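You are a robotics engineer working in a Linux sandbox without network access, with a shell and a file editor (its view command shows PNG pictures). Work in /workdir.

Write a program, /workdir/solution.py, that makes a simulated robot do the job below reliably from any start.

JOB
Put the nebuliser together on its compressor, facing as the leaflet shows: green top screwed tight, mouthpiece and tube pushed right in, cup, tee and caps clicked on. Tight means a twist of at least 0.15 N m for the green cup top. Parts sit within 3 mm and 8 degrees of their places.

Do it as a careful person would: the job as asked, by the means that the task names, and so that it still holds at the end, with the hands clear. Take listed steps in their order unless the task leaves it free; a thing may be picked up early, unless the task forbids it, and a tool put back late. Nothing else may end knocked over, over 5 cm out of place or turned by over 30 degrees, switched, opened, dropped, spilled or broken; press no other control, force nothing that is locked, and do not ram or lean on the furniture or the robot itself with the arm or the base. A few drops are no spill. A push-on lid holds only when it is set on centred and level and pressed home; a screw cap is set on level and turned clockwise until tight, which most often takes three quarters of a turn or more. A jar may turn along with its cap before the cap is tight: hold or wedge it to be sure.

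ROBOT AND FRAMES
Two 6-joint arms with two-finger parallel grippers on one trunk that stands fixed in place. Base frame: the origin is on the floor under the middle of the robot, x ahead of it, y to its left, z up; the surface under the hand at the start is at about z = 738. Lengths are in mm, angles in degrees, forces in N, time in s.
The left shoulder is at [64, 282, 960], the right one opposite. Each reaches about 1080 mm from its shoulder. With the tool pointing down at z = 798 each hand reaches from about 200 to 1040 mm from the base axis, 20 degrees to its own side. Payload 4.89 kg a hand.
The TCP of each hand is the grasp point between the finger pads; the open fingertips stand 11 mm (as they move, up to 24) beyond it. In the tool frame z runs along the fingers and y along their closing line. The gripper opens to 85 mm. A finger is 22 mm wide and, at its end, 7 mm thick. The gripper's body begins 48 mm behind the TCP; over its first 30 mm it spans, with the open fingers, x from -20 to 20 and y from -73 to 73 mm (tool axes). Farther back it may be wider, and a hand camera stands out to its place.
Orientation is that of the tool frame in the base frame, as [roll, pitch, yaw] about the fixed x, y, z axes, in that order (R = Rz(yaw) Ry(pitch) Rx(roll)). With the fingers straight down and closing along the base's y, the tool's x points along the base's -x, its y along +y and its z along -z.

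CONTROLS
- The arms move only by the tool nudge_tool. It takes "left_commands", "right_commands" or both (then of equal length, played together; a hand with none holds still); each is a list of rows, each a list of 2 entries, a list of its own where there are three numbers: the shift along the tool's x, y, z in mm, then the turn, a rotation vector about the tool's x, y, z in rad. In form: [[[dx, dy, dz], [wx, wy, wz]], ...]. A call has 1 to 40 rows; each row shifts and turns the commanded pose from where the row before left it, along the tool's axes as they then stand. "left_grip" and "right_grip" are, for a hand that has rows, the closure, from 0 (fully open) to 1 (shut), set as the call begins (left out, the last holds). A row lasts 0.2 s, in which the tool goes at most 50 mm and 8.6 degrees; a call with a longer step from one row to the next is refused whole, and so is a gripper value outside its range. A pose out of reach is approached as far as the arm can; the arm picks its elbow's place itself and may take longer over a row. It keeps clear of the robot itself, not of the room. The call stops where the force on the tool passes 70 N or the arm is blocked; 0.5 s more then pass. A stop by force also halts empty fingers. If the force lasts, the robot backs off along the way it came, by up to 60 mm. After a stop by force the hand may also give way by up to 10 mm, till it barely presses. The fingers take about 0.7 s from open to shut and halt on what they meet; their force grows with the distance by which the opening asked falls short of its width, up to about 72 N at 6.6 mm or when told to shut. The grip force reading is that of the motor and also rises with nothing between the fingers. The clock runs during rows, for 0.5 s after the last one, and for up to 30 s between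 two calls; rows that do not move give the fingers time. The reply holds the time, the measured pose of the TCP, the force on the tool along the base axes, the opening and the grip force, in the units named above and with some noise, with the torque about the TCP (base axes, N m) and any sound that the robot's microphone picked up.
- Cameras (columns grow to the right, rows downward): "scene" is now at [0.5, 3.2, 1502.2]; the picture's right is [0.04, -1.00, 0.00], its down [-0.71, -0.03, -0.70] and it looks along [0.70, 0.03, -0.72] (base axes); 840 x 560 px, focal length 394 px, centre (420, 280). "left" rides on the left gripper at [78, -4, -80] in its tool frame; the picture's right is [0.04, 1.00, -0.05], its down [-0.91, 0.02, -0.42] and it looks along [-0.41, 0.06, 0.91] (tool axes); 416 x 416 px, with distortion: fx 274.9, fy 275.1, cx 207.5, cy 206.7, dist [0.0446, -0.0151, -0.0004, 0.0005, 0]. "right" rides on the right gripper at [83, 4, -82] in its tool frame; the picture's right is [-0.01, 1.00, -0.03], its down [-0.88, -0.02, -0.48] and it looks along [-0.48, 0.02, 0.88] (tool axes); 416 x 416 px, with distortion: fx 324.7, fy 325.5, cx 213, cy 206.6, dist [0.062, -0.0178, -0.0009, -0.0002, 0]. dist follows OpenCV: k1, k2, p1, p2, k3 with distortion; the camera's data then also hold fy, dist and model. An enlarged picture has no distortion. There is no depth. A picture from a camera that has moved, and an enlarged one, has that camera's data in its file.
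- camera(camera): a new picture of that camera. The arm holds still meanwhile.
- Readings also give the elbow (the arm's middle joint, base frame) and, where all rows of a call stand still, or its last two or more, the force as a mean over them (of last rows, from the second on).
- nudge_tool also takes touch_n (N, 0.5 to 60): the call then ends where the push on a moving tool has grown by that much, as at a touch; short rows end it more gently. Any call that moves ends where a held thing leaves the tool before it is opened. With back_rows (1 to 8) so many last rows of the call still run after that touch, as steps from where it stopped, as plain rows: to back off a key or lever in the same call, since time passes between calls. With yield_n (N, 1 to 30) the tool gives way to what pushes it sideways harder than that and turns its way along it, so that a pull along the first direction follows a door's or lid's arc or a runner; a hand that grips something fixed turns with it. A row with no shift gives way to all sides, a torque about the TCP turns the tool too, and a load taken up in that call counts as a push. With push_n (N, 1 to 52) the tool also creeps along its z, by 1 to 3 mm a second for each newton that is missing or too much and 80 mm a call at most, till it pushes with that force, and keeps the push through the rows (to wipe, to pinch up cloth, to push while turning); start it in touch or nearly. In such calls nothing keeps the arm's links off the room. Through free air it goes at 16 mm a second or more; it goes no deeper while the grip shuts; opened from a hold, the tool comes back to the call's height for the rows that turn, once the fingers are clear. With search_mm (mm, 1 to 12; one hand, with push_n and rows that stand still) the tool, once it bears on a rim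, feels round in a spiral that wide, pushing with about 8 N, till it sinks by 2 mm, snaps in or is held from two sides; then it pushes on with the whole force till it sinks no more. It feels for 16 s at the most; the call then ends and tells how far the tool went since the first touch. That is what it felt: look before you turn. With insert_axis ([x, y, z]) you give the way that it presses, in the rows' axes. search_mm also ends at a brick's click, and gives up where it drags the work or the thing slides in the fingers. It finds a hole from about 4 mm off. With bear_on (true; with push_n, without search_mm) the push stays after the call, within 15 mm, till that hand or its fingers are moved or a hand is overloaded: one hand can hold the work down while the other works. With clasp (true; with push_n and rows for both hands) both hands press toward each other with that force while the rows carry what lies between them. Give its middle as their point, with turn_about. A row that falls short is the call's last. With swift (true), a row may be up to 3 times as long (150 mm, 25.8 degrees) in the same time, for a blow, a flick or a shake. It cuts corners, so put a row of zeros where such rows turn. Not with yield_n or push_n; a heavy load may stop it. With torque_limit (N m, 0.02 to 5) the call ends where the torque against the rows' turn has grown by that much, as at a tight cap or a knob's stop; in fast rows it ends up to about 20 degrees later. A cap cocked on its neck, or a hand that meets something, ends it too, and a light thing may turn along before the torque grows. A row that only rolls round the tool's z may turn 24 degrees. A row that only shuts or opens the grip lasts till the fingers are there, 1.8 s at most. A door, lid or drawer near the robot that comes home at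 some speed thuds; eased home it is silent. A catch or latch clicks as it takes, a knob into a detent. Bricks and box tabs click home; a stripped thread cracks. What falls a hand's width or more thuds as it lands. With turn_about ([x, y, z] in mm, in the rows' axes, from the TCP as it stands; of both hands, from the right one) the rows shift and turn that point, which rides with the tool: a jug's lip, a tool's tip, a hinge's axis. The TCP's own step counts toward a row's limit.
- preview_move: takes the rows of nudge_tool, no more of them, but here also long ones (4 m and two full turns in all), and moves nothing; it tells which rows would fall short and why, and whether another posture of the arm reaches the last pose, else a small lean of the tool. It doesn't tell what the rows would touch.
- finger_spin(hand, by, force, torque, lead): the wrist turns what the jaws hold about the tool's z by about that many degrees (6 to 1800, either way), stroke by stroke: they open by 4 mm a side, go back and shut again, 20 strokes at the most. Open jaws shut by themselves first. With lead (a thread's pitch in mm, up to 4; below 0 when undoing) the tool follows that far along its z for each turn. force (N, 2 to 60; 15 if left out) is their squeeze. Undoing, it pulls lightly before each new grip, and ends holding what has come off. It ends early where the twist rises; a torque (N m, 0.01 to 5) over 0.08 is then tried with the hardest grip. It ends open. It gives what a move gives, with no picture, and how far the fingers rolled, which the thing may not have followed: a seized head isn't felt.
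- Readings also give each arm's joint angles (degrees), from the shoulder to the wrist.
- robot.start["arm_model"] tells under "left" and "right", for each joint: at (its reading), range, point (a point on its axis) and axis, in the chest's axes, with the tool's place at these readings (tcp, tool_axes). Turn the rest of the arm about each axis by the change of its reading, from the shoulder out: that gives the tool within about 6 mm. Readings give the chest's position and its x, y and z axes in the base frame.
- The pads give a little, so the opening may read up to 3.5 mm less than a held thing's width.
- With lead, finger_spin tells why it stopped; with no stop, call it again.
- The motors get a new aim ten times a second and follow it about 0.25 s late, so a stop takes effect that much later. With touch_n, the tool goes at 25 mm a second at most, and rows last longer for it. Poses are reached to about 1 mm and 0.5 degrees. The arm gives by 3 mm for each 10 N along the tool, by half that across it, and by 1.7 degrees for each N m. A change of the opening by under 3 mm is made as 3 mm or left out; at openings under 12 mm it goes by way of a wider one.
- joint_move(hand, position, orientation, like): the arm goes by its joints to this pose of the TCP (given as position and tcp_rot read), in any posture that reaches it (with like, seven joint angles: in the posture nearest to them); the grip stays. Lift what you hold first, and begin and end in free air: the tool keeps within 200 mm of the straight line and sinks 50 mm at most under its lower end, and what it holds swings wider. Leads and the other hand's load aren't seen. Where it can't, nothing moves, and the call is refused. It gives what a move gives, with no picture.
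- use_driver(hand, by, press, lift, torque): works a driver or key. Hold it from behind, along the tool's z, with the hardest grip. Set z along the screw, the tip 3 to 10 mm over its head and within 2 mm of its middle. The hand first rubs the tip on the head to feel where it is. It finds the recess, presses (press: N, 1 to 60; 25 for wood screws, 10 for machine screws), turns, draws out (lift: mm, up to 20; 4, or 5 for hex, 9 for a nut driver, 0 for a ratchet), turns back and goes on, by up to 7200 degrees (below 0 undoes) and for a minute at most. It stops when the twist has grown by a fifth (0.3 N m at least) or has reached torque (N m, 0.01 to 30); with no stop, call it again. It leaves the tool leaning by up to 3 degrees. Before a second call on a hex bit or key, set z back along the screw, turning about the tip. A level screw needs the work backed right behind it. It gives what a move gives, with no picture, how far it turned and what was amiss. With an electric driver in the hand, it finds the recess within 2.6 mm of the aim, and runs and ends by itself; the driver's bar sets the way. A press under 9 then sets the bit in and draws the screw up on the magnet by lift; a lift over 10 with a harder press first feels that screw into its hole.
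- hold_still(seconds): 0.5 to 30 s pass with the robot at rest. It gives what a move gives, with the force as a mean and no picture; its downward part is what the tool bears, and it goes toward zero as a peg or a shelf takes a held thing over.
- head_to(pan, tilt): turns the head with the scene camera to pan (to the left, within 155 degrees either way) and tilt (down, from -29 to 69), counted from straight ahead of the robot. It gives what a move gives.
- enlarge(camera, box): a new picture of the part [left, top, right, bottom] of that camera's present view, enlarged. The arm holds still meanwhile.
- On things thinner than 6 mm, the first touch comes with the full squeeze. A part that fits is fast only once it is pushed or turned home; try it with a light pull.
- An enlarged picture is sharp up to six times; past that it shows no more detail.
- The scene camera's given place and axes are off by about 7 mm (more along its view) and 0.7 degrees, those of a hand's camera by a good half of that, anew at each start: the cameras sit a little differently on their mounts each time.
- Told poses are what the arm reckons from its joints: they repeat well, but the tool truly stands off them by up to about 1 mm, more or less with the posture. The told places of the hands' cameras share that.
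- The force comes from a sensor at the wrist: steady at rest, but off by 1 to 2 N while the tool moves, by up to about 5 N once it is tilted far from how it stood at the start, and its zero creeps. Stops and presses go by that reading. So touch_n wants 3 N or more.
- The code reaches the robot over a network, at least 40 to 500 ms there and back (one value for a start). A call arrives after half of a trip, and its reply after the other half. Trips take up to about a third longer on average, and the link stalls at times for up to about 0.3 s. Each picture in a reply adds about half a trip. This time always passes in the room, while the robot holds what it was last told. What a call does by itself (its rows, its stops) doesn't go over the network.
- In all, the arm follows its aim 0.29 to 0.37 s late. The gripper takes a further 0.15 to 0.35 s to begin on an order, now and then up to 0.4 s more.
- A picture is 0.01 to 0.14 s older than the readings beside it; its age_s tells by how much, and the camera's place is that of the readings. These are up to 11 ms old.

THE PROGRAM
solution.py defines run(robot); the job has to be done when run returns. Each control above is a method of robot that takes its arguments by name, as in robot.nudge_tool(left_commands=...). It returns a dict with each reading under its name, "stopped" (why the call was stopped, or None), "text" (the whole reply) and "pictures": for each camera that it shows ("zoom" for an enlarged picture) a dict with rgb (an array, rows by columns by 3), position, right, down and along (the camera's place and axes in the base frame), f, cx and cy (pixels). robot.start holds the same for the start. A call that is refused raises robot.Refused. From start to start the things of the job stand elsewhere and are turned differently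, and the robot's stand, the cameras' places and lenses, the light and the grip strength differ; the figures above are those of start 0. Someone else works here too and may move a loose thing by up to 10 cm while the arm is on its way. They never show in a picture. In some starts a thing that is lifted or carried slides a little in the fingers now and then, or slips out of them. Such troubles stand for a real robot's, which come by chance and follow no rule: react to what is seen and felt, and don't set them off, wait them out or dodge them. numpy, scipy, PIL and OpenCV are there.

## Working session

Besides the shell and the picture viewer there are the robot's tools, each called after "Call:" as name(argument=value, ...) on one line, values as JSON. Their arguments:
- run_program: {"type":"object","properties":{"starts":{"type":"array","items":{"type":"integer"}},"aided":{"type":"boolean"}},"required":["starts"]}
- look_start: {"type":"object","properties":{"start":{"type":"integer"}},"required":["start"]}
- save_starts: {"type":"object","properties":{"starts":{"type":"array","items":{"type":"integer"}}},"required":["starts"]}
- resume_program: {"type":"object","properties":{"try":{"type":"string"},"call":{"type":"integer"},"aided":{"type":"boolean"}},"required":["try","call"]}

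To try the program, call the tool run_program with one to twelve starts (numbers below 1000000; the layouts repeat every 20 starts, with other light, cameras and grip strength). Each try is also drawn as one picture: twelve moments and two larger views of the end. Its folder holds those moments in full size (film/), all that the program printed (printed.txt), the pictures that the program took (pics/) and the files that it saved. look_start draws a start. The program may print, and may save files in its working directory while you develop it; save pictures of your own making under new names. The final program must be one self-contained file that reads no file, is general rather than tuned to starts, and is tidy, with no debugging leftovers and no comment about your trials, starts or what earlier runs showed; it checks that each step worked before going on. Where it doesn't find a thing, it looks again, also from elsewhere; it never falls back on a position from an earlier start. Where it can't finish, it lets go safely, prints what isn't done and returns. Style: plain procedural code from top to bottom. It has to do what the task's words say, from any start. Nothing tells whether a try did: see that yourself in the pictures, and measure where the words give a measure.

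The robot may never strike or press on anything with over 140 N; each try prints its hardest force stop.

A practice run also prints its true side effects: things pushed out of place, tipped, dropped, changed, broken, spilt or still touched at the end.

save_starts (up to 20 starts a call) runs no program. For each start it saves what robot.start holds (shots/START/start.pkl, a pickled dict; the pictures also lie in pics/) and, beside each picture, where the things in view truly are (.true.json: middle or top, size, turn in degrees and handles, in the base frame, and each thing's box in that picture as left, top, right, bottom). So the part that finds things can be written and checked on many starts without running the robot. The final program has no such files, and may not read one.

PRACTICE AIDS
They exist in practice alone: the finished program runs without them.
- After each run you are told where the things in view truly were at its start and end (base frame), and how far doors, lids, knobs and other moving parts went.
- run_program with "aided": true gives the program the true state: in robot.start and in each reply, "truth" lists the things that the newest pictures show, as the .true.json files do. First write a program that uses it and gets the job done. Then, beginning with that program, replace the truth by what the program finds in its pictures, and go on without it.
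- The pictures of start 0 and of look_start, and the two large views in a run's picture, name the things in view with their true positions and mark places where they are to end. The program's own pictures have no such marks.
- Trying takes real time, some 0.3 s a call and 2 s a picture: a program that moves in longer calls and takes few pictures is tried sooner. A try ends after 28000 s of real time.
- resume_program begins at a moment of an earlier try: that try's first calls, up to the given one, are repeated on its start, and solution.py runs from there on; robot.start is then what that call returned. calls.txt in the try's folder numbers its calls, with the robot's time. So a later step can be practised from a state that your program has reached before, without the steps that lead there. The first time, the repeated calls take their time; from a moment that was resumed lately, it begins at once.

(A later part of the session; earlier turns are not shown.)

```bash
cd /workdir && cat dev/p0_head.py dev/p1_arm.py
```

```text
"""Put the nebuliser together on its compressor, in the leaflet's order.

Lengths are in mm and angles in degrees. A pose is a pair (position, rotation matrix).
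"""
from contextlib import suppress
from itertools import product

import cv2
import numpy as np
from scipy import ndimage
from scipy.spatial.transform import Rotation

HANDS = ('left', 'right')
SIDE = {'left': 1, 'right': -1}
OTHER = {'left': 'right', 'right': 'left'}
EX, EY, UP = np.eye(3)
FULL_GAP = 85.2

# The steps in order. For each part: the height of its seat over the compressor's top, how far it slides on,
# and how much of that way may be left when a light push is stopped.
SEATS = {'filter': (0, 9.4, 2.5), 'cover': (0, 20.4, 3.5), 'cup': (8.4, 11.4, 3.5), 'baffle': (25.6, 31.4, 2.5),
         'top': (48.2, 22, 6), 'tee': (69, 17.1, 3.5), 'cap': (119.7, 8.8, 3.5),
         'mouthpiece': (100.6, 17.5, 15.5), 'tube': (100.6, 17.5, 15.5)}
SIDEWAYS = {'mouthpiece': -1, 'tube': 1}  # which way they point along the compressor
CLICKING = ('cover', 'cup', 'tee', 'cap')
FACING = ('cover', 'tee', 'mouthpiece')  # the others may sit turned any way
TIGHT = 0.45  # N m
FIRM = 57  # N, the hardest push for a click or a fit

# How a part may be held: closing line (None for any across its axis), width, and the ends of the line to cover.
HOLDS = {'filter': [(None, 17.6, UP, UP * 19.3)], 'cover': [(None, 32.2, UP * 3, UP * 23)],
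         'cup': [(None, 39, UP * 12.4, UP * 44)], 'baffle': [(None, 13.2, UP * 20, UP * 42.7)],
         'top': [(None, 46.6, UP * 0, UP * 12.9)], 'cap': [(None, 22.4, UP * 0, UP * 11.3)],
         'tee': [(EY, 28.6, UP * 3, UP * 25), (EX, 62.2, UP * 19, UP * 44), (UP, 58.3, [-7, 0, 29], [7, 0, 29])],
         'mouthpiece': [(EX, 27.4, UP * 22, UP * 54), (None, 26.4, UP * 18, UP * 29)],
         'tube': [(None, 26, UP * 24, UP * 84)]}
SUNK = {'filter': 9.4, 'baffle': 31.4}  # how much of a seated part the fingers can't get at

# Sections (height, radius) of the round parts at scale 1, from the end that goes on first.
SECTIONS = {
    'filter': [(0, 0), (0, 7.7), (1.1, 8.8), (19.3, 8.8), (20.4, 7.7), (20.4, 0)],
    'cover': [(0, 13.2), (0, 16.1), (23.2, 16.1), (24.2, 15.1), (24.2, 0), (21, 0), (21, 13.2)],
    'cup': [(0, 5.5), (0, 16.4), (12.4, 16.4), (12.4, 19.5), (48.6, 19.5), (48.6, 16.6), (16.2, 16.6),
            (16.2, 3.9), (37.4, 3.9), (37.4, 0), (12, 0), (12, 5.5)],
    'baffle': [(0, 4.4), (0, 11.6), (2.2, 11.6), (2.2, 7.15), (22.6, 7.15), (22.6, 6.6), (42.7, 6.6),
               (44.6, 4.7), (44.6, 0), (22, 0), (22, 4.4)],
    'top': [(0, 20), (0, 23.3), (12.9, 23.3), (12.9, 15.4), (20.7, 15.4), (20.7, 10.7), (37.2, 10.7),
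            (37.9, 10), (37.9, 8.2), (9.5, 8.2), (9.5, 20)],
    'tee': [(0, 13), (0, 14.4), (17.6, 14.4), (17.6, 13.6), (24, 13.4), (24, 0), (17, 0), (17, 11), (2, 11)],
    'cap': [(0, 8.3), (0, 11.2), (11.3, 11.2), (12.6, 9.9), (12.6, 0), (9, 0), (9, 8.3)],
    'mouthpiece': [(0, 8.6), (0, 9.9), (0.8, 10.7), (17.6, 10.7), (17.6, 13.2), (29.5, 13.2), (48, 14.2),
                   (66.3, 13.6), (66.3, 11.9), (29.5, 8.6)],
    'tube': [(0, 8.8), (0, 9.9), (0.8, 10.7), (17.4, 10.7), (17.4, 13.2), (31.1, 13.2), (31.1, 12.9),
             (105, 12.9), (105, 13.2), (116.8, 13.2), (116.8, 11.5)],
}
TEE_PEG = [(41, 0), (41, 10.7), (49.5, 10.7), (49.5, 7.8), (57.3, 7.8), (58.3, 6.8), (58.3, 0)]
TEE_PIPE = [(-31.1, 13), (-31.1, 14.15), (31.1, 14.15), (31.1, 13), (29, 11), (-29, 11)]
TEE_PIPE_HEIGHT = 31.6
PIPE_WIDTH = 28.3
SQUEEZED = {'filter': (0.9, 0.9, 1)}  # how soft parts shrink in the fingers
CUP_MARKS = (21.3, 26.3, 31.3)
BILL = ([29.5, 48, 66.3], [1, 0.62, 0.45])  # how the mouthpiece flattens along its length

# The compressor's origin is on its top under the air spigot, with x toward the filter's end.
SPIGOT = [(0, 0), (0, 18.4), (7.8, 18.4), (7.8, 4.7), (18.8, 4.7), (19.8, 3.7), (19.8, 0)]
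SOCKET = [(0, 9.2), (0, 12.5), (9.4, 12.5), (9.4, 10.4), (8.2, 9.2)]
SOCKET_AT = np.array([84.75, 39.0, 0])
CASE_MIDDLE = np.array([26.0, 13.0, -35.0])
CASE_HALF = np.array([92.6, 63.4, 35.0])
RACK_HALF = np.array([73.0, 53.5, 1.5])
RACK_PEGS = [(-29.5, 46), (-29.5, 14.5), (34.5, 46), (34.5, 14.5), (-20.3, -13.5), (-20.3, -44.5)]
RACK_HEIGHT = 16.6
RACK_BAR = (np.array([-58.5, -29, 6]), np.array([3.2, 10, 6]))

# Level rectangles (middle, half size) that show as edges: vents, slots, and the rack's plate and bar.
FRAMES = {'compressor': [((-42.5 + 7.8 * i, 48.75, 0), (1.4, 12.65, 0)) for i in range(8)],
          'cover': [((0, y, 24.2), (7.9, 0.8, 0)) for y in (-4.9, 0, 4.9)],
          'rack': [(UP * 2 * RACK_HALF, RACK_HALF), (RACK_BAR[0] + UP * RACK_BAR[1], RACK_BAR[1])]}

# Colours against the table's, as logarithms: brightness, red over green, blue over green.
COLOURS = {'cap': (0.1, 0.46, -0.46), 'top': (-0.43, -0.45, -0.34), 'baffle': (-0.43, -0.33, 0.35),
           'tube': (0.05, -0.21, 0.19), 'filter': (0.2, 0.06, -0.25), 'tee': (0.55, 0.05, -0.055),
           'mouthpiece': (0.58, 0.05, -0.055), 'cup': (0.45, -0.02, -0.015), 'cover': (0.12, 0.01, 0),
           'rack': (0.4, -0.1, -0.13)}
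# How far each part may be tipped about its x axis when it lies loose, and how far some may then be rolled.
RESTING = {'filter': (0, 90), 'cover': (0, 90, 180), 'cup': (0, 90, 180), 'baffle': (0, 97, 180),
           'top': (0, 90, 117, 180), 'tee': (0, 91, 101, 180), 'cap': (0, 90, 180),
           'mouthpiece': (0, 78, 90, 101, 110), 'tube': (0, 82, 90, 98, 180)}
ROLLED = {'tee': (90,), 'mouthpiece': (45, 90, 135)}

LEVEL = [0.01, 0.01, 1e4, 1e4, 1e4, 0.01]  # for fits in which a thing may only slide and turn on its level
PINCHED = [0.1, 1, 30, 3, 3, 1]  # likewise, in the tool's axes, for a thing that the fingers have just closed on
SLID = [0.1, 30, 0.3, 30, 2, 30]  # and for one that has slid between them
SEATED = [30, 30, 0.01, 30, 30, 0.01]  # and, in its own axes, for one that is on its seat
FINE = (1.5, 1, 0.7, 0.5, 0.35)  # how far from its edges a fit looks, round by round
COARSE = (6, 6, 5, 4, 3, 2) + FINE
CELL = 2.0
GRID = np.stack(np.meshgrid(np.arange(200, 1302, CELL), np.arange(-900, 900, CELL), 0, indexing='ij'), -1)[:, :, 0]

job = {}  # all that is known about the robot and the things at the moment


class Setback(Exception):
    """A step didn't work as meant."""


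# ---------------------------------------------------------------- geometry

def norm(v):
    return np.linalg.norm(v, axis=-1)


def unit(v):
    return v / (norm(v)[..., None] + 1e-12)


def rotation(vector):
    return Rotation.from_rotvec(vector).as_matrix()


def turn(axis, degrees):
    return rotation(np.asarray(axis) * np.radians(degrees))


def rotvec(R):
    return Rotation.from_matrix(R).as_rotvec()


def angle(a, b):
    return np.degrees(np.arctan2(norm(np.cross(a, b)), np.dot(a, b)))


def swing(a, b):
    """The shortest rotation that takes direction a to direction b."""
    axis = np.cross(a, b)
    return turn(unit(axis if norm(axis) > 1e-6 else np.cross(a, [0.6, 0.8, 0])), angle(a, b))


def compose(a, b):
    return a[0] + a[1] @ b[0], a[1] @ b[1]


def inverse(a):
    return -a[1].T @ a[0], a[1].T


def shifted(pose, by):
    return pose[0] + by, pose[1]


def apart(a, b):
    """How far two poses are from each other, with a degree counting as a mm."""
    return norm(a[0] - b[0]) + np.degrees(norm(rotvec(a[1].T @ b[1])))


def tool_axes(along, closing):
    z = unit(along)
    y = unit(closing - z * (closing @ z))
    return np.array([np.cross(y, z), y, z]).T


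def pointing_down(yaw=0.0, lean=0.0):
    """Fingers down, then leant to point forward, then turned about the vertical."""
    return turn(UP, yaw) @ turn(EY, -lean) @ np.diag([-1.0, 1, -1])


def block(middle, axes, half, radius=0.0):
    """A box, with its edges along z rounded outward by radius."""
    return np.asarray(middle, float), axes, np.asarray(half, float), radius


def block_distance(solid, points):
    middle, axes, half, radius = solid
    q = np.abs((points - middle) @ axes) - half
    side = norm(np.maximum(q[..., :2], 0)) + np.minimum(q[..., :2].max(-1), 0) - radius
    return np.hypot(np.maximum(side, 0), np.maximum(q[..., 2], 0)) + np.minimum(np.maximum(side, q[..., 2]), 0)


# ---------------------------------------------------------------- the arms and what is in their way

def call(control, **arguments):
    reply = getattr(job['robot'], control)(**arguments)
    job['snaps'] += 'snap' in reply['text']
    if 'left_position' in reply:
        job['readings'] = reply
    return reply


def reading(hand, name):
    return np.array(job['readings'][f'{hand}_{name}'], float)


def tool_pose(hand):
    return reading(hand, 'position'), Rotation.from_euler('xyz', reading(hand, 'tcp_rot'), degrees=True).as_matrix()


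def arm_lengths(hand):
    model = job['robot'].start['arm_model'][hand]
    p, axis = np.array(model['point']), np.array(model['axis'])
    return {'base': p[0] + job['robot'].start['chest position'], 'offset': (p[5] - p[0]) @ axis[1],
            'upper': norm(np.cross(p[3] - p[1], axis[1])), 'fore': norm(p[4] - p[3]),
            'wrist': abs((p[6] - p[5]) @ axis[5]), 'tool': abs((model['tcp'] - p[5]) @ axis[6]),
            'range': np.array(model['range'])[[0, 1, 3, 4, 5, 6]]}


def posture(hand, pose):
    """Joint angles and the links as balls (x, y, z, radius) for a tool pose; None if out of reach."""
    arm, side, (P, R) = job['arm'][hand], SIDE[hand], pose
    z = R[:, 2]
    wrist = P - z * arm['tool']
    w = wrist - arm['base']
    if np.hypot(w[0], w[1]) < abs(arm['offset']) + 60:
        return None
    heading = np.arctan2(w[1], w[0]) - np.arcsin(arm['offset'] / np.hypot(w[0], w[1]))
    ahead = np.array([np.cos(heading), np.sin(heading), 0])
    across = np.array([-ahead[1], ahead[0], 0])
    pitch = np.arctan2(-z @ ahead, -z[2])
    link = np.cos(pitch) * ahead - np.sin(pitch) * UP
    out, up = (w - arm['wrist'] * link) @ np.array([ahead, UP]).T
    cosine = (out ** 2 + up ** 2 - arm['upper'] ** 2 - arm['fore'] ** 2) / (2 * arm['upper'] * arm['fore'])
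    if abs(cosine) > 0.975 or abs(z @ across) > 0.94:
        return None
    bend = np.arccos(cosine)
    lift = np.arctan2(out, up) - np.arctan2(arm['fore'] * np.sin(bend), arm['upper'] + arm['fore'] * cosine)
    angles = np.degrees([-side * heading, lift, bend, lift + bend - pitch, np.pi / 2 + np.arcsin(side * z @ across),
                         -side * np.arctan2(link @ R[:, 1], -link @ R[:, 0])])
    if np.any(angles < arm['range'][:, 0] + 6) or np.any(angles > arm['range'][:, 1] - 8):
        return None
    elbow = arm['base'] + arm['upper'] * (np.sin(lift) * ahead + np.cos(lift) * UP)
    fore_end = arm['base'] + out * ahead + up * UP
    balls = [(*(elbow + (fore_end - elbow) * t), 58) for t in np.linspace(0, 1, 7)]
    balls += [(*(fore_end + across * arm['offset'] * t), 55) for t in (-0.2, 0.5, 1)]
    balls += [(*(wrist - link * (arm['wrist'] + 30)), 52), (*wrist, 55), (*(wrist - z * 30), 52)]
    return angles, np.array(balls)


def tip_reach(gap):
    """How far the fingertips stand beyond the TCP at this opening."""
    return np.interp(gap, [0, 25, 47, 65, 85], [24, 23.7, 21.7, 18, 11])


def hand_balls(pose, gap):
    """The gripper and its camera as balls."""
    half, tip = gap / 2, tip_reach(gap)
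    finger = [(x, half + 3.5, tip - 3.6, 3.8) for x in (-7.5, 0, 7.5)]
    finger += [(x, half + 7, tip - back, 7.3) for x in (-4.5, 4.5) for back in (11, 19, 27, 35)]
    finger += [(0, half + 12, tip - 47, 14), (0, half + 23, tip - 50, 13), (0, half / 2 + 42, tip / 2 - 63, 17),
               (0, half / 2 + 12, -52, 19), (0, half / 4 + 50, -82, 17)]
    body = [(0, 0, -70, 22), (0, 24, -88, 22), (0, -24, -88, 22), (80, 0, -100, 25), (55, 2, -122, 15),
            (-42, 0, -100, 20)] + [(0, 0, z, 42) for z in (-130, -160, -190)]
    balls = np.vstack([finger, np.array(finger) * [1, -1, 1, 1], body])
    return np.c_[balls[:, :3] @ pose[1].T + pose[0], balls[:, 3]]


def size_of(name):
    """Length and greatest radius of a part."""
    return np.max(SECTIONS[name] + (TEE_PEG if name == 'tee' else []), axis=0) * job['scale']


def middle_of(name, pose):
    return pose[0] + pose[1][:, 2] * size_of(name)[0] / 2


def blocks_of(name, pose):
    P, R = pose
    s = job['scale']
    if name == 'compressor':
        return [block(P + R @ CASE_MIDDLE * s, R, CASE_HALF * s - [8, 8, 0], 8),
                block(P + R @ [-41, -42, -14] * s, R, np.array([11, 30, 23]) * s),
                block(P + UP * 4 * s, R, [0, 0, 4 * s], 18.5 * s), block(P + UP * 10 * s, R, [0, 0, 10 * s], 5 * s),
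                block(P + R @ SOCKET_AT * s, R, [0, 0, 9.5 * s], 12.5 * s)]
    if name == 'rack':
        pieces = [(UP * RACK_HALF, RACK_HALF), RACK_BAR]
        pieces += [((x, y, RACK_HEIGHT / 2), (3, 1.6, RACK_HEIGHT / 2)) for x, y in RACK_PEGS]
        return [block(P + R @ middle * s, R, np.array(half) * s) for middle, half in pieces]
    barrels = np.array([(12.9, 23.3), (20.7, 15.4), (37.9, 10.7)]) * s if name == 'top' else [size_of(name)]
    solids = [block(P + R[:, 2] * length / 2, R, [0, 0, length / 2], radius) for length, radius in barrels]
    if name == 'tee':
        solids.append(block(P + R[:, 2] * TEE_PIPE_HEIGHT * s, R[:, [1, 2, 0]], [0, 0, 31.1 * s], 14.2 * s))
    return solids


def obstacles(but=()):
    things = [b for name, pose in job['poses'].items() if name not in but for b in blocks_of(name, pose)]
    return things + [b for name, b in job['room'].items() if name not in but]


def load_balls(hand, pose):
    if not job['held'][hand]:
        return np.zeros((0, 4))
    name, in_hand = job['held'][hand]
    return np.array([(*(middle + axes[:, 2] * t * max(half[2] - 0.6 * radius, 0)), radius * 1.1)
                     for middle, axes, half, radius in blocks_of(name, compose(pose, in_hand))
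                     for t in np.linspace(-1, 1, 5)])


def arm_balls(hand, pose, gap):
    found = posture(hand, pose)
    return None if found is None else np.vstack([hand_balls(pose, gap), found[1]])


def whole_arm(hand):
    """An arm as it stands, with what it holds."""
    pose, gap = job['aim'][hand], reading(hand, 'finger_gap')
    balls = arm_balls(hand, pose, gap)
    return np.vstack([hand_balls(pose, gap) if balls is None else balls, load_balls(hand, pose)])


def ball_gap(a, b):
    return (norm(a[:, None, :3] - b[None, :, :3]) - a[:, None, 3] - b[None, :, 3]).min()


def room_left(points, solids):
    """The distance of each point from the nearest of the blocks."""
    middle, axes, half, radius = map(np.array, zip(*solids))
    return block_distance((middle[:, None], axes, half[:, None], radius[:, None]), points).min(0)


def clearance(hand, pose, gap=None, but=(), loaded=False):
    """Least distance of the arm in this pose from the room, the things and the other arm."""
    balls = arm_balls(hand, pose, reading(hand, 'finger_gap') if gap is None else gap)
    if balls is None:
        return -999.0
    balls[:, 3] += np.clip(balls[:, 3] - 10, 0, 45) * 0.3
    over_table = (balls[:, 2] - balls[:, 3])[balls[:, 3] > 10].min() - job['table']
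    if loaded:
        balls = np.vstack([balls, load_balls(hand, pose)])
    return min(over_table, (room_left(balls[:, :3], obstacles(but)) - balls[:, 3]).min(),
               ball_gap(balls, whole_arm(OTHER[hand])) - 10)


# ---------------------------------------------------------------- moving

def send(hand, poses, **options):
    """Take the tool through poses, a row each."""
    while poses:
        rows, batch, poses = [], poses[:40], poses[40:]
        for P, R in batch:
            P0, R0 = job['aim'][hand]
            rows.append([(R0.T @ (P - P0)).tolist(), rotvec(R0.T @ R).tolist()])
            job['aim'][hand] = P, R
        reply = call('nudge_tool', **{f'{hand}_commands': rows}, **options)
        astray = norm(reading(hand, 'wrist_force')) < 7 and apart(job['aim'][hand], tool_pose(hand)) > 8
        if reply['stopped'] or 'push_n' in options or astray:
            job['aim'][hand] = tool_pose(hand)
        if 'left the tool' in (reply['stopped'] or ''):
            if job['held'][hand]:
                name, job['held'][hand] = job['held'][hand][0], None
                raise Setback(f'the {name} slipped out of the fingers')
            poses = batch[np.argmin([apart(pose, job['aim'][hand]) for pose in batch]):] + poses
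        elif reply['stopped']:
            break
    return reply


def line(a, b, step=45.0, degrees=7.5):
    w = rotvec(b[1] @ a[1].T)
    n = int(max(norm(b[0] - a[0]) / step, np.degrees(norm(w)) / degrees)) + 1
    return [(a[0] + (b[0] - a[0]) * t, rotation(w * t) @ a[1]) for t in np.arange(1, n + 1) / n]


def glide(hand, pose, step=20.0, **options):
    return send(hand, line(job['aim'][hand], pose, step), **options)


def shift(hand, by, step=20.0, **options):
    return glide(hand, shifted(job['aim'][hand], by), step, **options)


def stay(hand, rows=2, **options):
    return send(hand, [job['aim'][hand]] * rows, **options)


def set_gap(hand, gap):
    return stay(hand, 1, **{f'{hand}_grip': float(np.clip(1 - gap / FULL_GAP, 0, 1))})


def settle(hand, pose, within=0.45):
    """Go straight to a pose and trim what the joints' friction leaves over."""
    glide(hand, pose)
    for _ in range(4):
        P, R = tool_pose(hand)
        w = rotvec(pose[1] @ R.T)
        if norm(pose[0] - P) < within and norm(w) < 0.008:
            break
        glide(hand, (job['aim'][hand][0] + (pose[0] - P) * 0.7, rotation(w * 0.5) @ job['aim'][hand][1]))


def backed(pose, by):
    return shifted(pose, -pose[1][:, 2] * by)


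def tare(hand):
    stay(hand, 3)
    job['tare'][hand] = reading(hand, 'wrist_force'), reading(hand, 'wrist_torque')


def felt(hand):
    return reading(hand, 'wrist_force') - job['tare'][hand][0]


def hold_against():
    """Bring a bracing hand back to where it took hold."""
    for hand, place in job['bracing'].items():
        if norm(place - tool_pose(hand)[0]) > 0.6:
            shift(hand, 0.6 * (place - tool_pose(hand)[0]))


def ease(hand):
    """Give way till the tool hardly presses."""
    for _ in range(8):
        force, z = felt(hand), job['aim'][hand][1][:, 2]
        if norm(force) < 2.5:
            break
        shift(hand, 0.16 * force + 0.2 * z * (force @ z), 4)
        hold_against()
    job['aim'][hand] = tool_pose(hand)


def advance(hand, goal, way, most, beyond):
    """Push toward a pose in small steps, yielding sideways, up to a force or a click; gives how far short it ends."""
    snaps = job['snaps']
    for _ in range(60):
        to_go, force = goal[0] - tool_pose(hand)[0], felt(hand)
        short, push = to_go @ way, -force @ way
        if short < -beyond or push > most or job['snaps'] > snaps:
            break
        aside = force + way * push
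        trim = 0.08 * aside if norm(aside) > 2 else 0.4 * (to_go - way * short)
        shift(hand, way * (2.5 if 10 < push < most - 10 else 1.5) + trim)
        hold_against()
    return short


def leg(hand, a, b):
    """A straight way between two poses, with the roll going the way round that the wrist allows."""
    ends = [posture(hand, pose) for pose in (a, b)]
    if None in ends:
        return None if ends[1] is None else line(a, b)
    tilt = rotvec(swing(a[1][:, 2], b[1][:, 2]))
    roll = np.degrees(rotvec((rotation(tilt) @ a[1]).T @ b[1])[2])
    by_joints = SIDE[hand] * ((ends[1][0][0] - ends[0][0][0]) - (ends[1][0][5] - ends[0][0][5]))
    roll += 360 * np.round((by_joints - roll) / 360)
    step = 30 if job['held'][hand] else 45
    n = int(max(norm(b[0] - a[0]) / step, np.hypot(np.degrees(norm(tilt)), roll) / 8)) + 1
    return [(a[0] + (b[0] - a[0]) * t, rotation(tilt * t) @ a[1] @ turn(UP, roll * t)) for t in np.arange(1, n + 1) / n]


def ways_out(hand, pose):
    """Poses by which the hand may leave a pose or come to it: above it, behind it, or toward the arm's own side."""
    rises = np.unique(np.maximum(job['table'] + np.arange(60, 350, 70) - pose[0][2], 0))
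    return ([shifted(pose, UP * rise) for rise in rises]
            + [backed(pose, 150), shifted(pose, EY * SIDE[hand] * 150 + UP * 50)])


def route(hand, goal):
    """The shortest clear way to a pose: straight, or by detours at its ends, or round by the arm's resting place."""
    here = job['aim'][hand]
    ends = [(pose[0], min(clearance(hand, pose, loaded=True) - 3, 10)) for pose in (here, goal)]
    ways = [[here, goal]] + [[here, out, *via, back, goal] for via in ([], [resting_pose(hand)])
                             for out in ways_out(hand, here) for back in ways_out(hand, goal)]
    for way in sorted(ways, key=lambda way: norm(np.diff([P for P, _ in way], axis=0)).sum() + len(way)):
        legs = [leg(hand, a, b) for a, b in zip(way, way[1:])]
        if None in legs:
            continue
        poses = [pose for part in legs for pose in part]
        if all(clearance(hand, pose, loaded=True) > min(min(c + 0.1 * norm((pose[0] - P)[:2]) for P, c in ends), 25)
               for pose in poses):
            return poses
    return None


def travel(hand, goal):
    for _ in range(3):
        poses = route(hand, goal)
        if poses is None:
            raise Setback(f'no clear way for the {hand} hand')
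        reply = send(hand, poses)
        if reply['stopped']:
            raise Setback(f"the {hand} hand was stopped: {reply['stopped']}")
        if norm(tool_pose(hand)[0] - goal[0]) < 4.5:
            return
        job['aim'][hand] = tool_pose(hand)
    raise Setback(f'the {hand} hand fell short')


def resting_pose(hand):
    return np.array([400.0, 300 * SIDE[hand] - 30, job['table'] + 420]), pointing_down()


def rest(hand):
    """Draw an arm back, after the other one if that is in its way."""
    away = [side for side in (OTHER[hand], hand) if apart(job['aim'][side], resting_pose(side)) > 20]
    if hand in away:
        for side in [hand] if job['held'][OTHER[hand]] or route(hand, resting_pose(hand)) else away:
            travel(side, resting_pose(side))
```

```bash
cd /workdir && cat dev/p2_fit.py
```

```text
# ---------------------------------------------------------------- pictures, and fitting shapes to their edges

def lathe(section, axes=np.eye(3), at=(0, 0, 0), flat=([0], [1])):
    """A solid turned from a section, with a map of which (radius, height) lie inside it."""
    section = np.array(section, float)
    filled = cv2.fillPoly(np.zeros((150, 800), np.uint8), [np.round((section + [35, 0]) * 5).astype(np.int32)], 1)
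    return {'section': np.vstack([section, section[:1]]), 'axes': axes, 'at': np.array(at, float), 'flat': flat,
            'inside': cv2.erode(filled, np.ones((3, 3))) > 0}


def surface(body, t, a):
    """Points of a turned solid, t corners along its section and at the angle a round it."""
    z, r = (np.interp(t % (len(column) - 1), np.arange(len(column)), column) + 0 * a for column in body['section'].T)
    return np.stack([r * np.cos(a), r * np.sin(a) * np.interp(z, *body['flat']), z], -1) @ body['axes'].T + body['at']


def surface_frame(body, t, a):
    """Points, directions round and along the section, and normals."""
    X = surface(body, t, a)
    around, along = unit(surface(body, t, a + 1e-3) - X), unit(surface(body, t + 1e-3, a) - X)
    return X, around, along, unit(np.cross(around, along))


def local_seat(name):
    """Where a part belongs in the compressor's frame, at scale 1."""
    place = UP * SEATS[name][0] + (SOCKET_AT if name in ('filter', 'cover') else 0)
    if name in SIDEWAYS:
        return place + EX * SIDEWAYS[name] * 13.6, tool_axes(EX * SIDEWAYS[name], UP)
    return place, np.eye(3)


def frame_lines(middle, half, step):
    """Points and directions along the sides of a level rectangle."""
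    return [[middle + along * t + across * half * side, along] for along, across in ((EX, EY), (EY, EX))
            for side in (1, -1) for t in np.arange(0.8 - along @ half, along @ half - 0.5, step)]


def bodies_of(name):
    if name == 'compressor':
        return [lathe(SPIGOT), lathe(SOCKET, at=SOCKET_AT)]
    if name == 'rack':
        peg = [(3, 0), (3, 3), (RACK_HEIGHT, 3), (RACK_HEIGHT, 0)]
        return [lathe(peg, at=(x, y, 0), flat=([0], [0.6])) for x, y in RACK_PEGS]
    if name == 'tee':
        return [lathe(SECTIONS[name]), lathe(TEE_PEG), lathe(TEE_PIPE, np.eye(3)[:, [1, 2, 0]], UP * TEE_PIPE_HEIGHT)]
    return [lathe(SECTIONS[name], flat=BILL) if name == 'mouthpiece' else lathe(SECTIONS[name])]


def marks_of(name):
    """Points and directions of the lines that a thing shows besides the edges of its solids."""
    if name == 'cup':
        return [[turn(UP, a) @ [19.5, 0, z], turn(UP, a) @ EY] for z in CUP_MARKS for a in range(0, 360, 8)]
    return [point for middle, half in FRAMES.get(name, []) for point in frame_lines(np.array(middle), np.array(half), 2)]


def make_shape(name, parts=()):
    """The solids of a thing and of the parts seated on it, with their rims, sides and marks sampled."""
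    bodies, lines = bodies_of(name), marks_of(name)
    for part in parts:
        P, R = local_seat(part)
        bodies += [dict(body, at=P + R @ body['at'], axes=R @ body['axes']) for body in bodies_of(part)]
        lines += [[P + R @ point, R @ along] for point, along in marks_of(part)]
    rims, sides = [], []
    for body in bodies:
        section = body['section']
        for i, (z, r) in enumerate(section[:-1]):
            a = np.linspace(0, 2 * np.pi, int(5 * r), endpoint=False)
            rims.append(np.stack([*surface_frame(body, i, a)[:2], surface_frame(body, i - 0.02, a)[3],
                                  surface_frame(body, i + 0.02, a)[3]], 1))
            n = int(abs(section[i + 1, 0] - z) / 1.25)
            if n > 1 and r > 0:
                X, _, along, normal = surface_frame(body, i + (np.arange(n)[:, None] + 0.5) / n,
                                                    np.linspace(0, 2 * np.pi, 49))
                sides.append(np.stack([X, along, normal], 2))
    return {'bodies': bodies, 'rims': np.vstack(rims), 'sides': np.vstack(sides),
            'lines': np.array(lines, float).reshape(-1, 2, 3)}


def in_sight(shape, X, eye):
    """Which points the shape's solids leave in sight from eye."""
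    way = 0.6 + np.arange(0, 2 if len(shape['bodies']) > 3 else 1, 1 / 35) ** 1.5 * 60
    rays = X[:, None] + unit(eye - X)[:, None] * way[:, None]
    seen = np.ones(len(X), bool)
    for body in shape['bodies']:
        q = (rays[seen] - body['at']) @ body['axes']
        r = np.hypot(q[..., 0], q[..., 1] / np.interp(q[..., 2], *body['flat']))
        seen[seen.copy()] = ~body['inside'][np.minimum(r * 5 + 0.5, 149).astype(int),
                                     np.clip(q[..., 2] * 5 + 175.5, 0, 799).astype(int)].any(1)
    return seen


def outline(shape, eye):
    """The edge points seen from eye, their directions and weights, in the shape's own frame."""
    X, T, before, after = shape['rims'].transpose(1, 0, 2)
    front = [((eye - X) * normal).sum(1) > 0 for normal in (before, after)]
    weight = np.where(front[0] != front[1], 1, 0.35 * (front[0] & ((before * after).sum(1) < 0.85)))
    sides = shape['sides']
    facing = ((eye - sides[:, :, 0]) * sides[:, :, 2]).sum(2)
    i, j = np.nonzero(facing[:, 1:] * facing[:, :-1] < 0)
    share = (facing[i, j] / (facing[i, j] - facing[i, j + 1]))[:, None, None]
    more = np.vstack([(sides[i, j] * (1 - share) + sides[i, j + 1] * share)[:, :2], shape['lines']])
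    X, T = np.vstack([X[weight > 0], more[:, 0]]), np.vstack([T[weight > 0], more[:, 1]])
    weight = np.r_[weight[weight > 0], np.ones(len(more))]
    seen = in_sight(shape, X, eye)
    return X[seen], T[seen], weight[seen]


def camera_pose(shot):
    """Where the camera stood, with its mounting error taken out."""
    error = job['camera error'][shot['camera']]
    return compose(shot['told'], (error[:3], rotation(error[3:])))


def project(shot, points):
    C, A = camera_pose(shot)
    q = (points - C) @ A
    return q[..., :2] / np.maximum(q[..., 2:], 1) * shot['f'] + [shot['cx'] - 0.5, shot['cy'] - 0.5]


def on_level(shot, pixels, height):
    """Where the rays of these pixels meet a level plane."""
    C, A = camera_pose(shot)
    q = (np.asarray(pixels, float) - [shot['cx'] - 0.5, shot['cy'] - 0.5]) / shot['f']
    rays = q @ A[:, :2].T + A[:, 2]
    return C + rays * ((height - C[2]) / rays[..., 2:])


def behind(eye, balls, points):
    """Which points the balls hide from eye."""
    to_balls = balls[:, :3] - eye
    depth = unit(points - eye) @ to_balls.T
    return ((depth > 0) & (depth < norm(points - eye)[..., None] + balls[:, 3])
            & (norm(to_balls) ** 2 - depth ** 2 < (balls[:, 3] + 0.3) ** 2) & (norm(to_balls) > 60)).any(-1)


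def as_shot(camera, picture):
    told = np.array(picture['position']), np.array([picture[k] for k in ('right', 'down', 'along')]).T
    return {'camera': camera, 'told': told, 'f': picture['f'], 'cx': picture['cx'], 'cy': picture['cy'],
            'rgb': picture['rgb'], 'log': cv2.GaussianBlur(np.log(picture['rgb'].astype(np.float32) + 20), (0, 0), 1.0),
            'balls': np.vstack([hand_balls(tool_pose(hand), reading(hand, 'finger_gap')) for hand in HANDS])}


def close_up(hand, point, width):
    """An enlarged picture from a hand's camera, about width mm wide at point."""
    stay(hand, 1)
    lens = dict(job['lens'][hand], told=compose(tool_pose(hand), job['mount'][hand]))
    side = lens['rgb'].shape[0]
    half = min(lens['f'] * width / 2 / norm(point - lens['told'][0]), side / 2 - 1)
    u, v = np.clip(project(lens, point), half, side - half)
    box = [float(edge) for edge in (u - half, v - half, u + half, v + half)]
    shot = as_shot(hand, call('enlarge', camera=hand, box=box)['pictures']['zoom'])
    return dict(shot, balls=np.vstack([shot['balls'], whole_arm(OTHER[hand])]))


def sample(image, pixels):
    pixels = pixels.astype(np.float32)
    return cv2.remap(image, pixels[..., 0], pixels[..., 1], cv2.INTER_LINEAR, borderMode=cv2.BORDER_REPLICATE)


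def nearest_edges(shot, pixels, normals, spread):
    """For each pixel, the way along its normal to the edges near it, and how sure that is."""
    step = max(0.5, spread / 6)
    along = np.arange(-18, 19) * step
    grid = pixels[:, None] + normals[:, None] * along[:, None]
    reach = normals[:, None] * max(0.6 * step, 0.9)
    rise = norm(sample(shot['log'], grid + reach) - sample(shot['log'], grid - reach))
    a, b, c = rise[:, :-2], rise[:, 1:-1], rise[:, 2:]
    offset = along[1:-1] + step * np.clip(0.5 * (a - c) / (a - 2 * b + c - 1e-9), -0.5, 0.5)
    weight = ((b > a) & (b >= c) & (b > 0.04)) * b ** 2 / (b ** 2 + 0.12 ** 2) * np.exp(-0.5 * (offset / spread) ** 2)
    total = weight.sum(1)
    return (weight * offset).sum(1) / (total + 1e-9), total / (total + 0.15)


def edge_terms(name, pose, shot, spread):
    """Edge points of a thing, which way and how far (mm) the picture wants each moved, sureness and weight."""
    P, R = pose
    C, A = camera_pose(shot)
    X, T, weight = outline(job['shapes'][name], (C - P) @ R / job['scale'])
    if any(held and held[0] == name for held in job['held'].values()):
        X = X * SQUEEZED.get(name, 1)
    X, T = X @ R.T * job['scale'] + P, T @ R.T
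    pixels = project(shot, X)
    weight = weight * ((pixels > 3) & (pixels < np.array(shot['rgb'].shape[1::-1]) - 4)).all(1)
    weight = weight * ~behind(C, shot['balls'], X)
    if name in SEATS and P[2] > job['table'] + 60:
        Q, B = job['poses']['compressor']
        weight = weight * in_sight(job['shapes']['built'], (X - Q) @ B / job['scale'], (C - Q) @ B / job['scale'])
    across = np.cross(X - C, T)
    across /= norm(across @ A[:, :2])[:, None] + 1e-9
    per_mm = shot['f'] / np.maximum((X - C) @ A[:, 2], 1)
    offset, sure = nearest_edges(shot, pixels, across @ A[:, :2], max(spread * np.median(per_mm), 0.8))
    return X, across, offset / per_mm, sure, weight


def fit(name, pose, shots, spreads=(3, 2) + FINE, firm=np.full(6, 0.01), axes=np.eye(3)):
    """Move a pose till the thing's edges lie on the pictures'; also gives the share of them that was found.

    firm tells how hard the given pose is kept, along and about the columns of axes.
    """
    P, R = pose
    hub = UP * size_of(name)[0] / 2 if name in SECTIONS else np.zeros(3)
    frame = np.kron(np.eye(2), axes)
    keep = frame @ np.diag(np.asarray(firm) * [1, 1, 1, 400, 400, 400]) @ frame.T
    for spread in spreads:
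        X, across, offset, sure, weight = map(np.concatenate, zip(*[edge_terms(name, (P, R), shot, spread)
                                                                    for shot in shots]))
        centre = P + R @ hub
        J = np.c_[across, np.cross(X - centre, across)]
        back = np.r_[pose[0] + pose[1] @ hub - centre, rotvec(pose[1] @ R.T)]
        damping = np.diag([0.5, 0.5, 0.5, 100, 100, 100])
        move = np.linalg.solve(J.T @ (J * (sure * weight)[:, None]) + keep + damping,
                               J.T @ (sure * weight * offset) * 1.2 + keep @ back)
        R = rotation(move[3:]) @ R
        P = centre + move[:3] - R @ hub
    return (P, R), (sure * weight).sum() / (weight.sum() + 5)


def viewpoint(hand, point, yaw, lean, distance):
    """The tool pose from which the hand's camera has point in its middle."""
    R = pointing_down(yaw, lean)
    place, axes = job['mount'][hand]
    return point - R @ (axes[:, 2] * distance + place), R


def heading_to(hand, point):
    d = point - job['arm'][hand]['base']
    return np.degrees(np.arctan2(d[1], d[0]))


def look_from(hand, point, width, yaw, lean, distance, unlike=()):
    """A close-up of point from the clear place nearest to the one asked for, and away from those of other pictures.

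    yaw counts from the arm's heading.
    """
    changes = product(range(-125, 126, 25), (0, 10, 20, 35, -15), (0, 60, 130, 200))
    for more_yaw, more_lean, farther in sorted(changes, key=lambda change: np.abs(change) @ [2, 4, 1]):
        pose = viewpoint(hand, point, heading_to(hand, point) + yaw + more_yaw, min(lean + more_lean, 40),
                         distance + farther)
        eye = compose(pose, job['mount'][hand])[0]
        if (all(angle(eye - point, shot['told'][0] - point) > 20 for shot in unlike)
                and not behind(eye, whole_arm(OTHER[hand]), point)
                and clearance(hand, pose, loaded=True) > 20 and route(hand, pose)):
            travel(hand, pose)
            return close_up(hand, point, width)
    raise Setback(f'the {hand} camera gets no view')


def calibrate(shots, spreads):
    """Fit the compressor's place, the kit's scale and the hand cameras' mounting errors to pictures of its top."""
    keep = np.r_[np.zeros(5), [1, 1, 1, 1e5, 1e5, 1e5] * 2]
    for spread in spreads:
        P, R = job['poses']['compressor']
        errors = np.r_[np.zeros(5), job['camera error']['left'], job['camera error']['right']]
        H, g, found = np.diag(keep + 1e-3), -keep * errors, []
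        for shot in shots:
            X, across, offset, sure, weight = edge_terms('compressor', (P, R), shot, spread)
            C, A = camera_pose(shot)
            J = np.zeros((len(X), 17))
            J[:, :5] = np.c_[across, np.cross(X - P, across)[:, 2], ((X - P) * across).sum(1)]
            first = 5 + 6 * HANDS.index(shot['camera'])
            J[:, first:first + 6] = -np.c_[across @ A, np.cross(X - C, across) @ A]
            H += J.T @ (J * (sure * weight)[:, None])
            g += J.T @ (sure * weight * offset)
            found.append((sure * weight).sum() / (weight.sum() + 5))
        move = np.linalg.solve(H, g)
        job['poses']['compressor'] = P + move[:3], rotation(UP * move[3]) @ R
        job['scale'] *= 1 + move[4]
        job['camera error']['left'] = job['camera error']['left'] + move[5:11]
        job['camera error']['right'] = job['camera error']['right'] + move[11:]
    return min(found)
```

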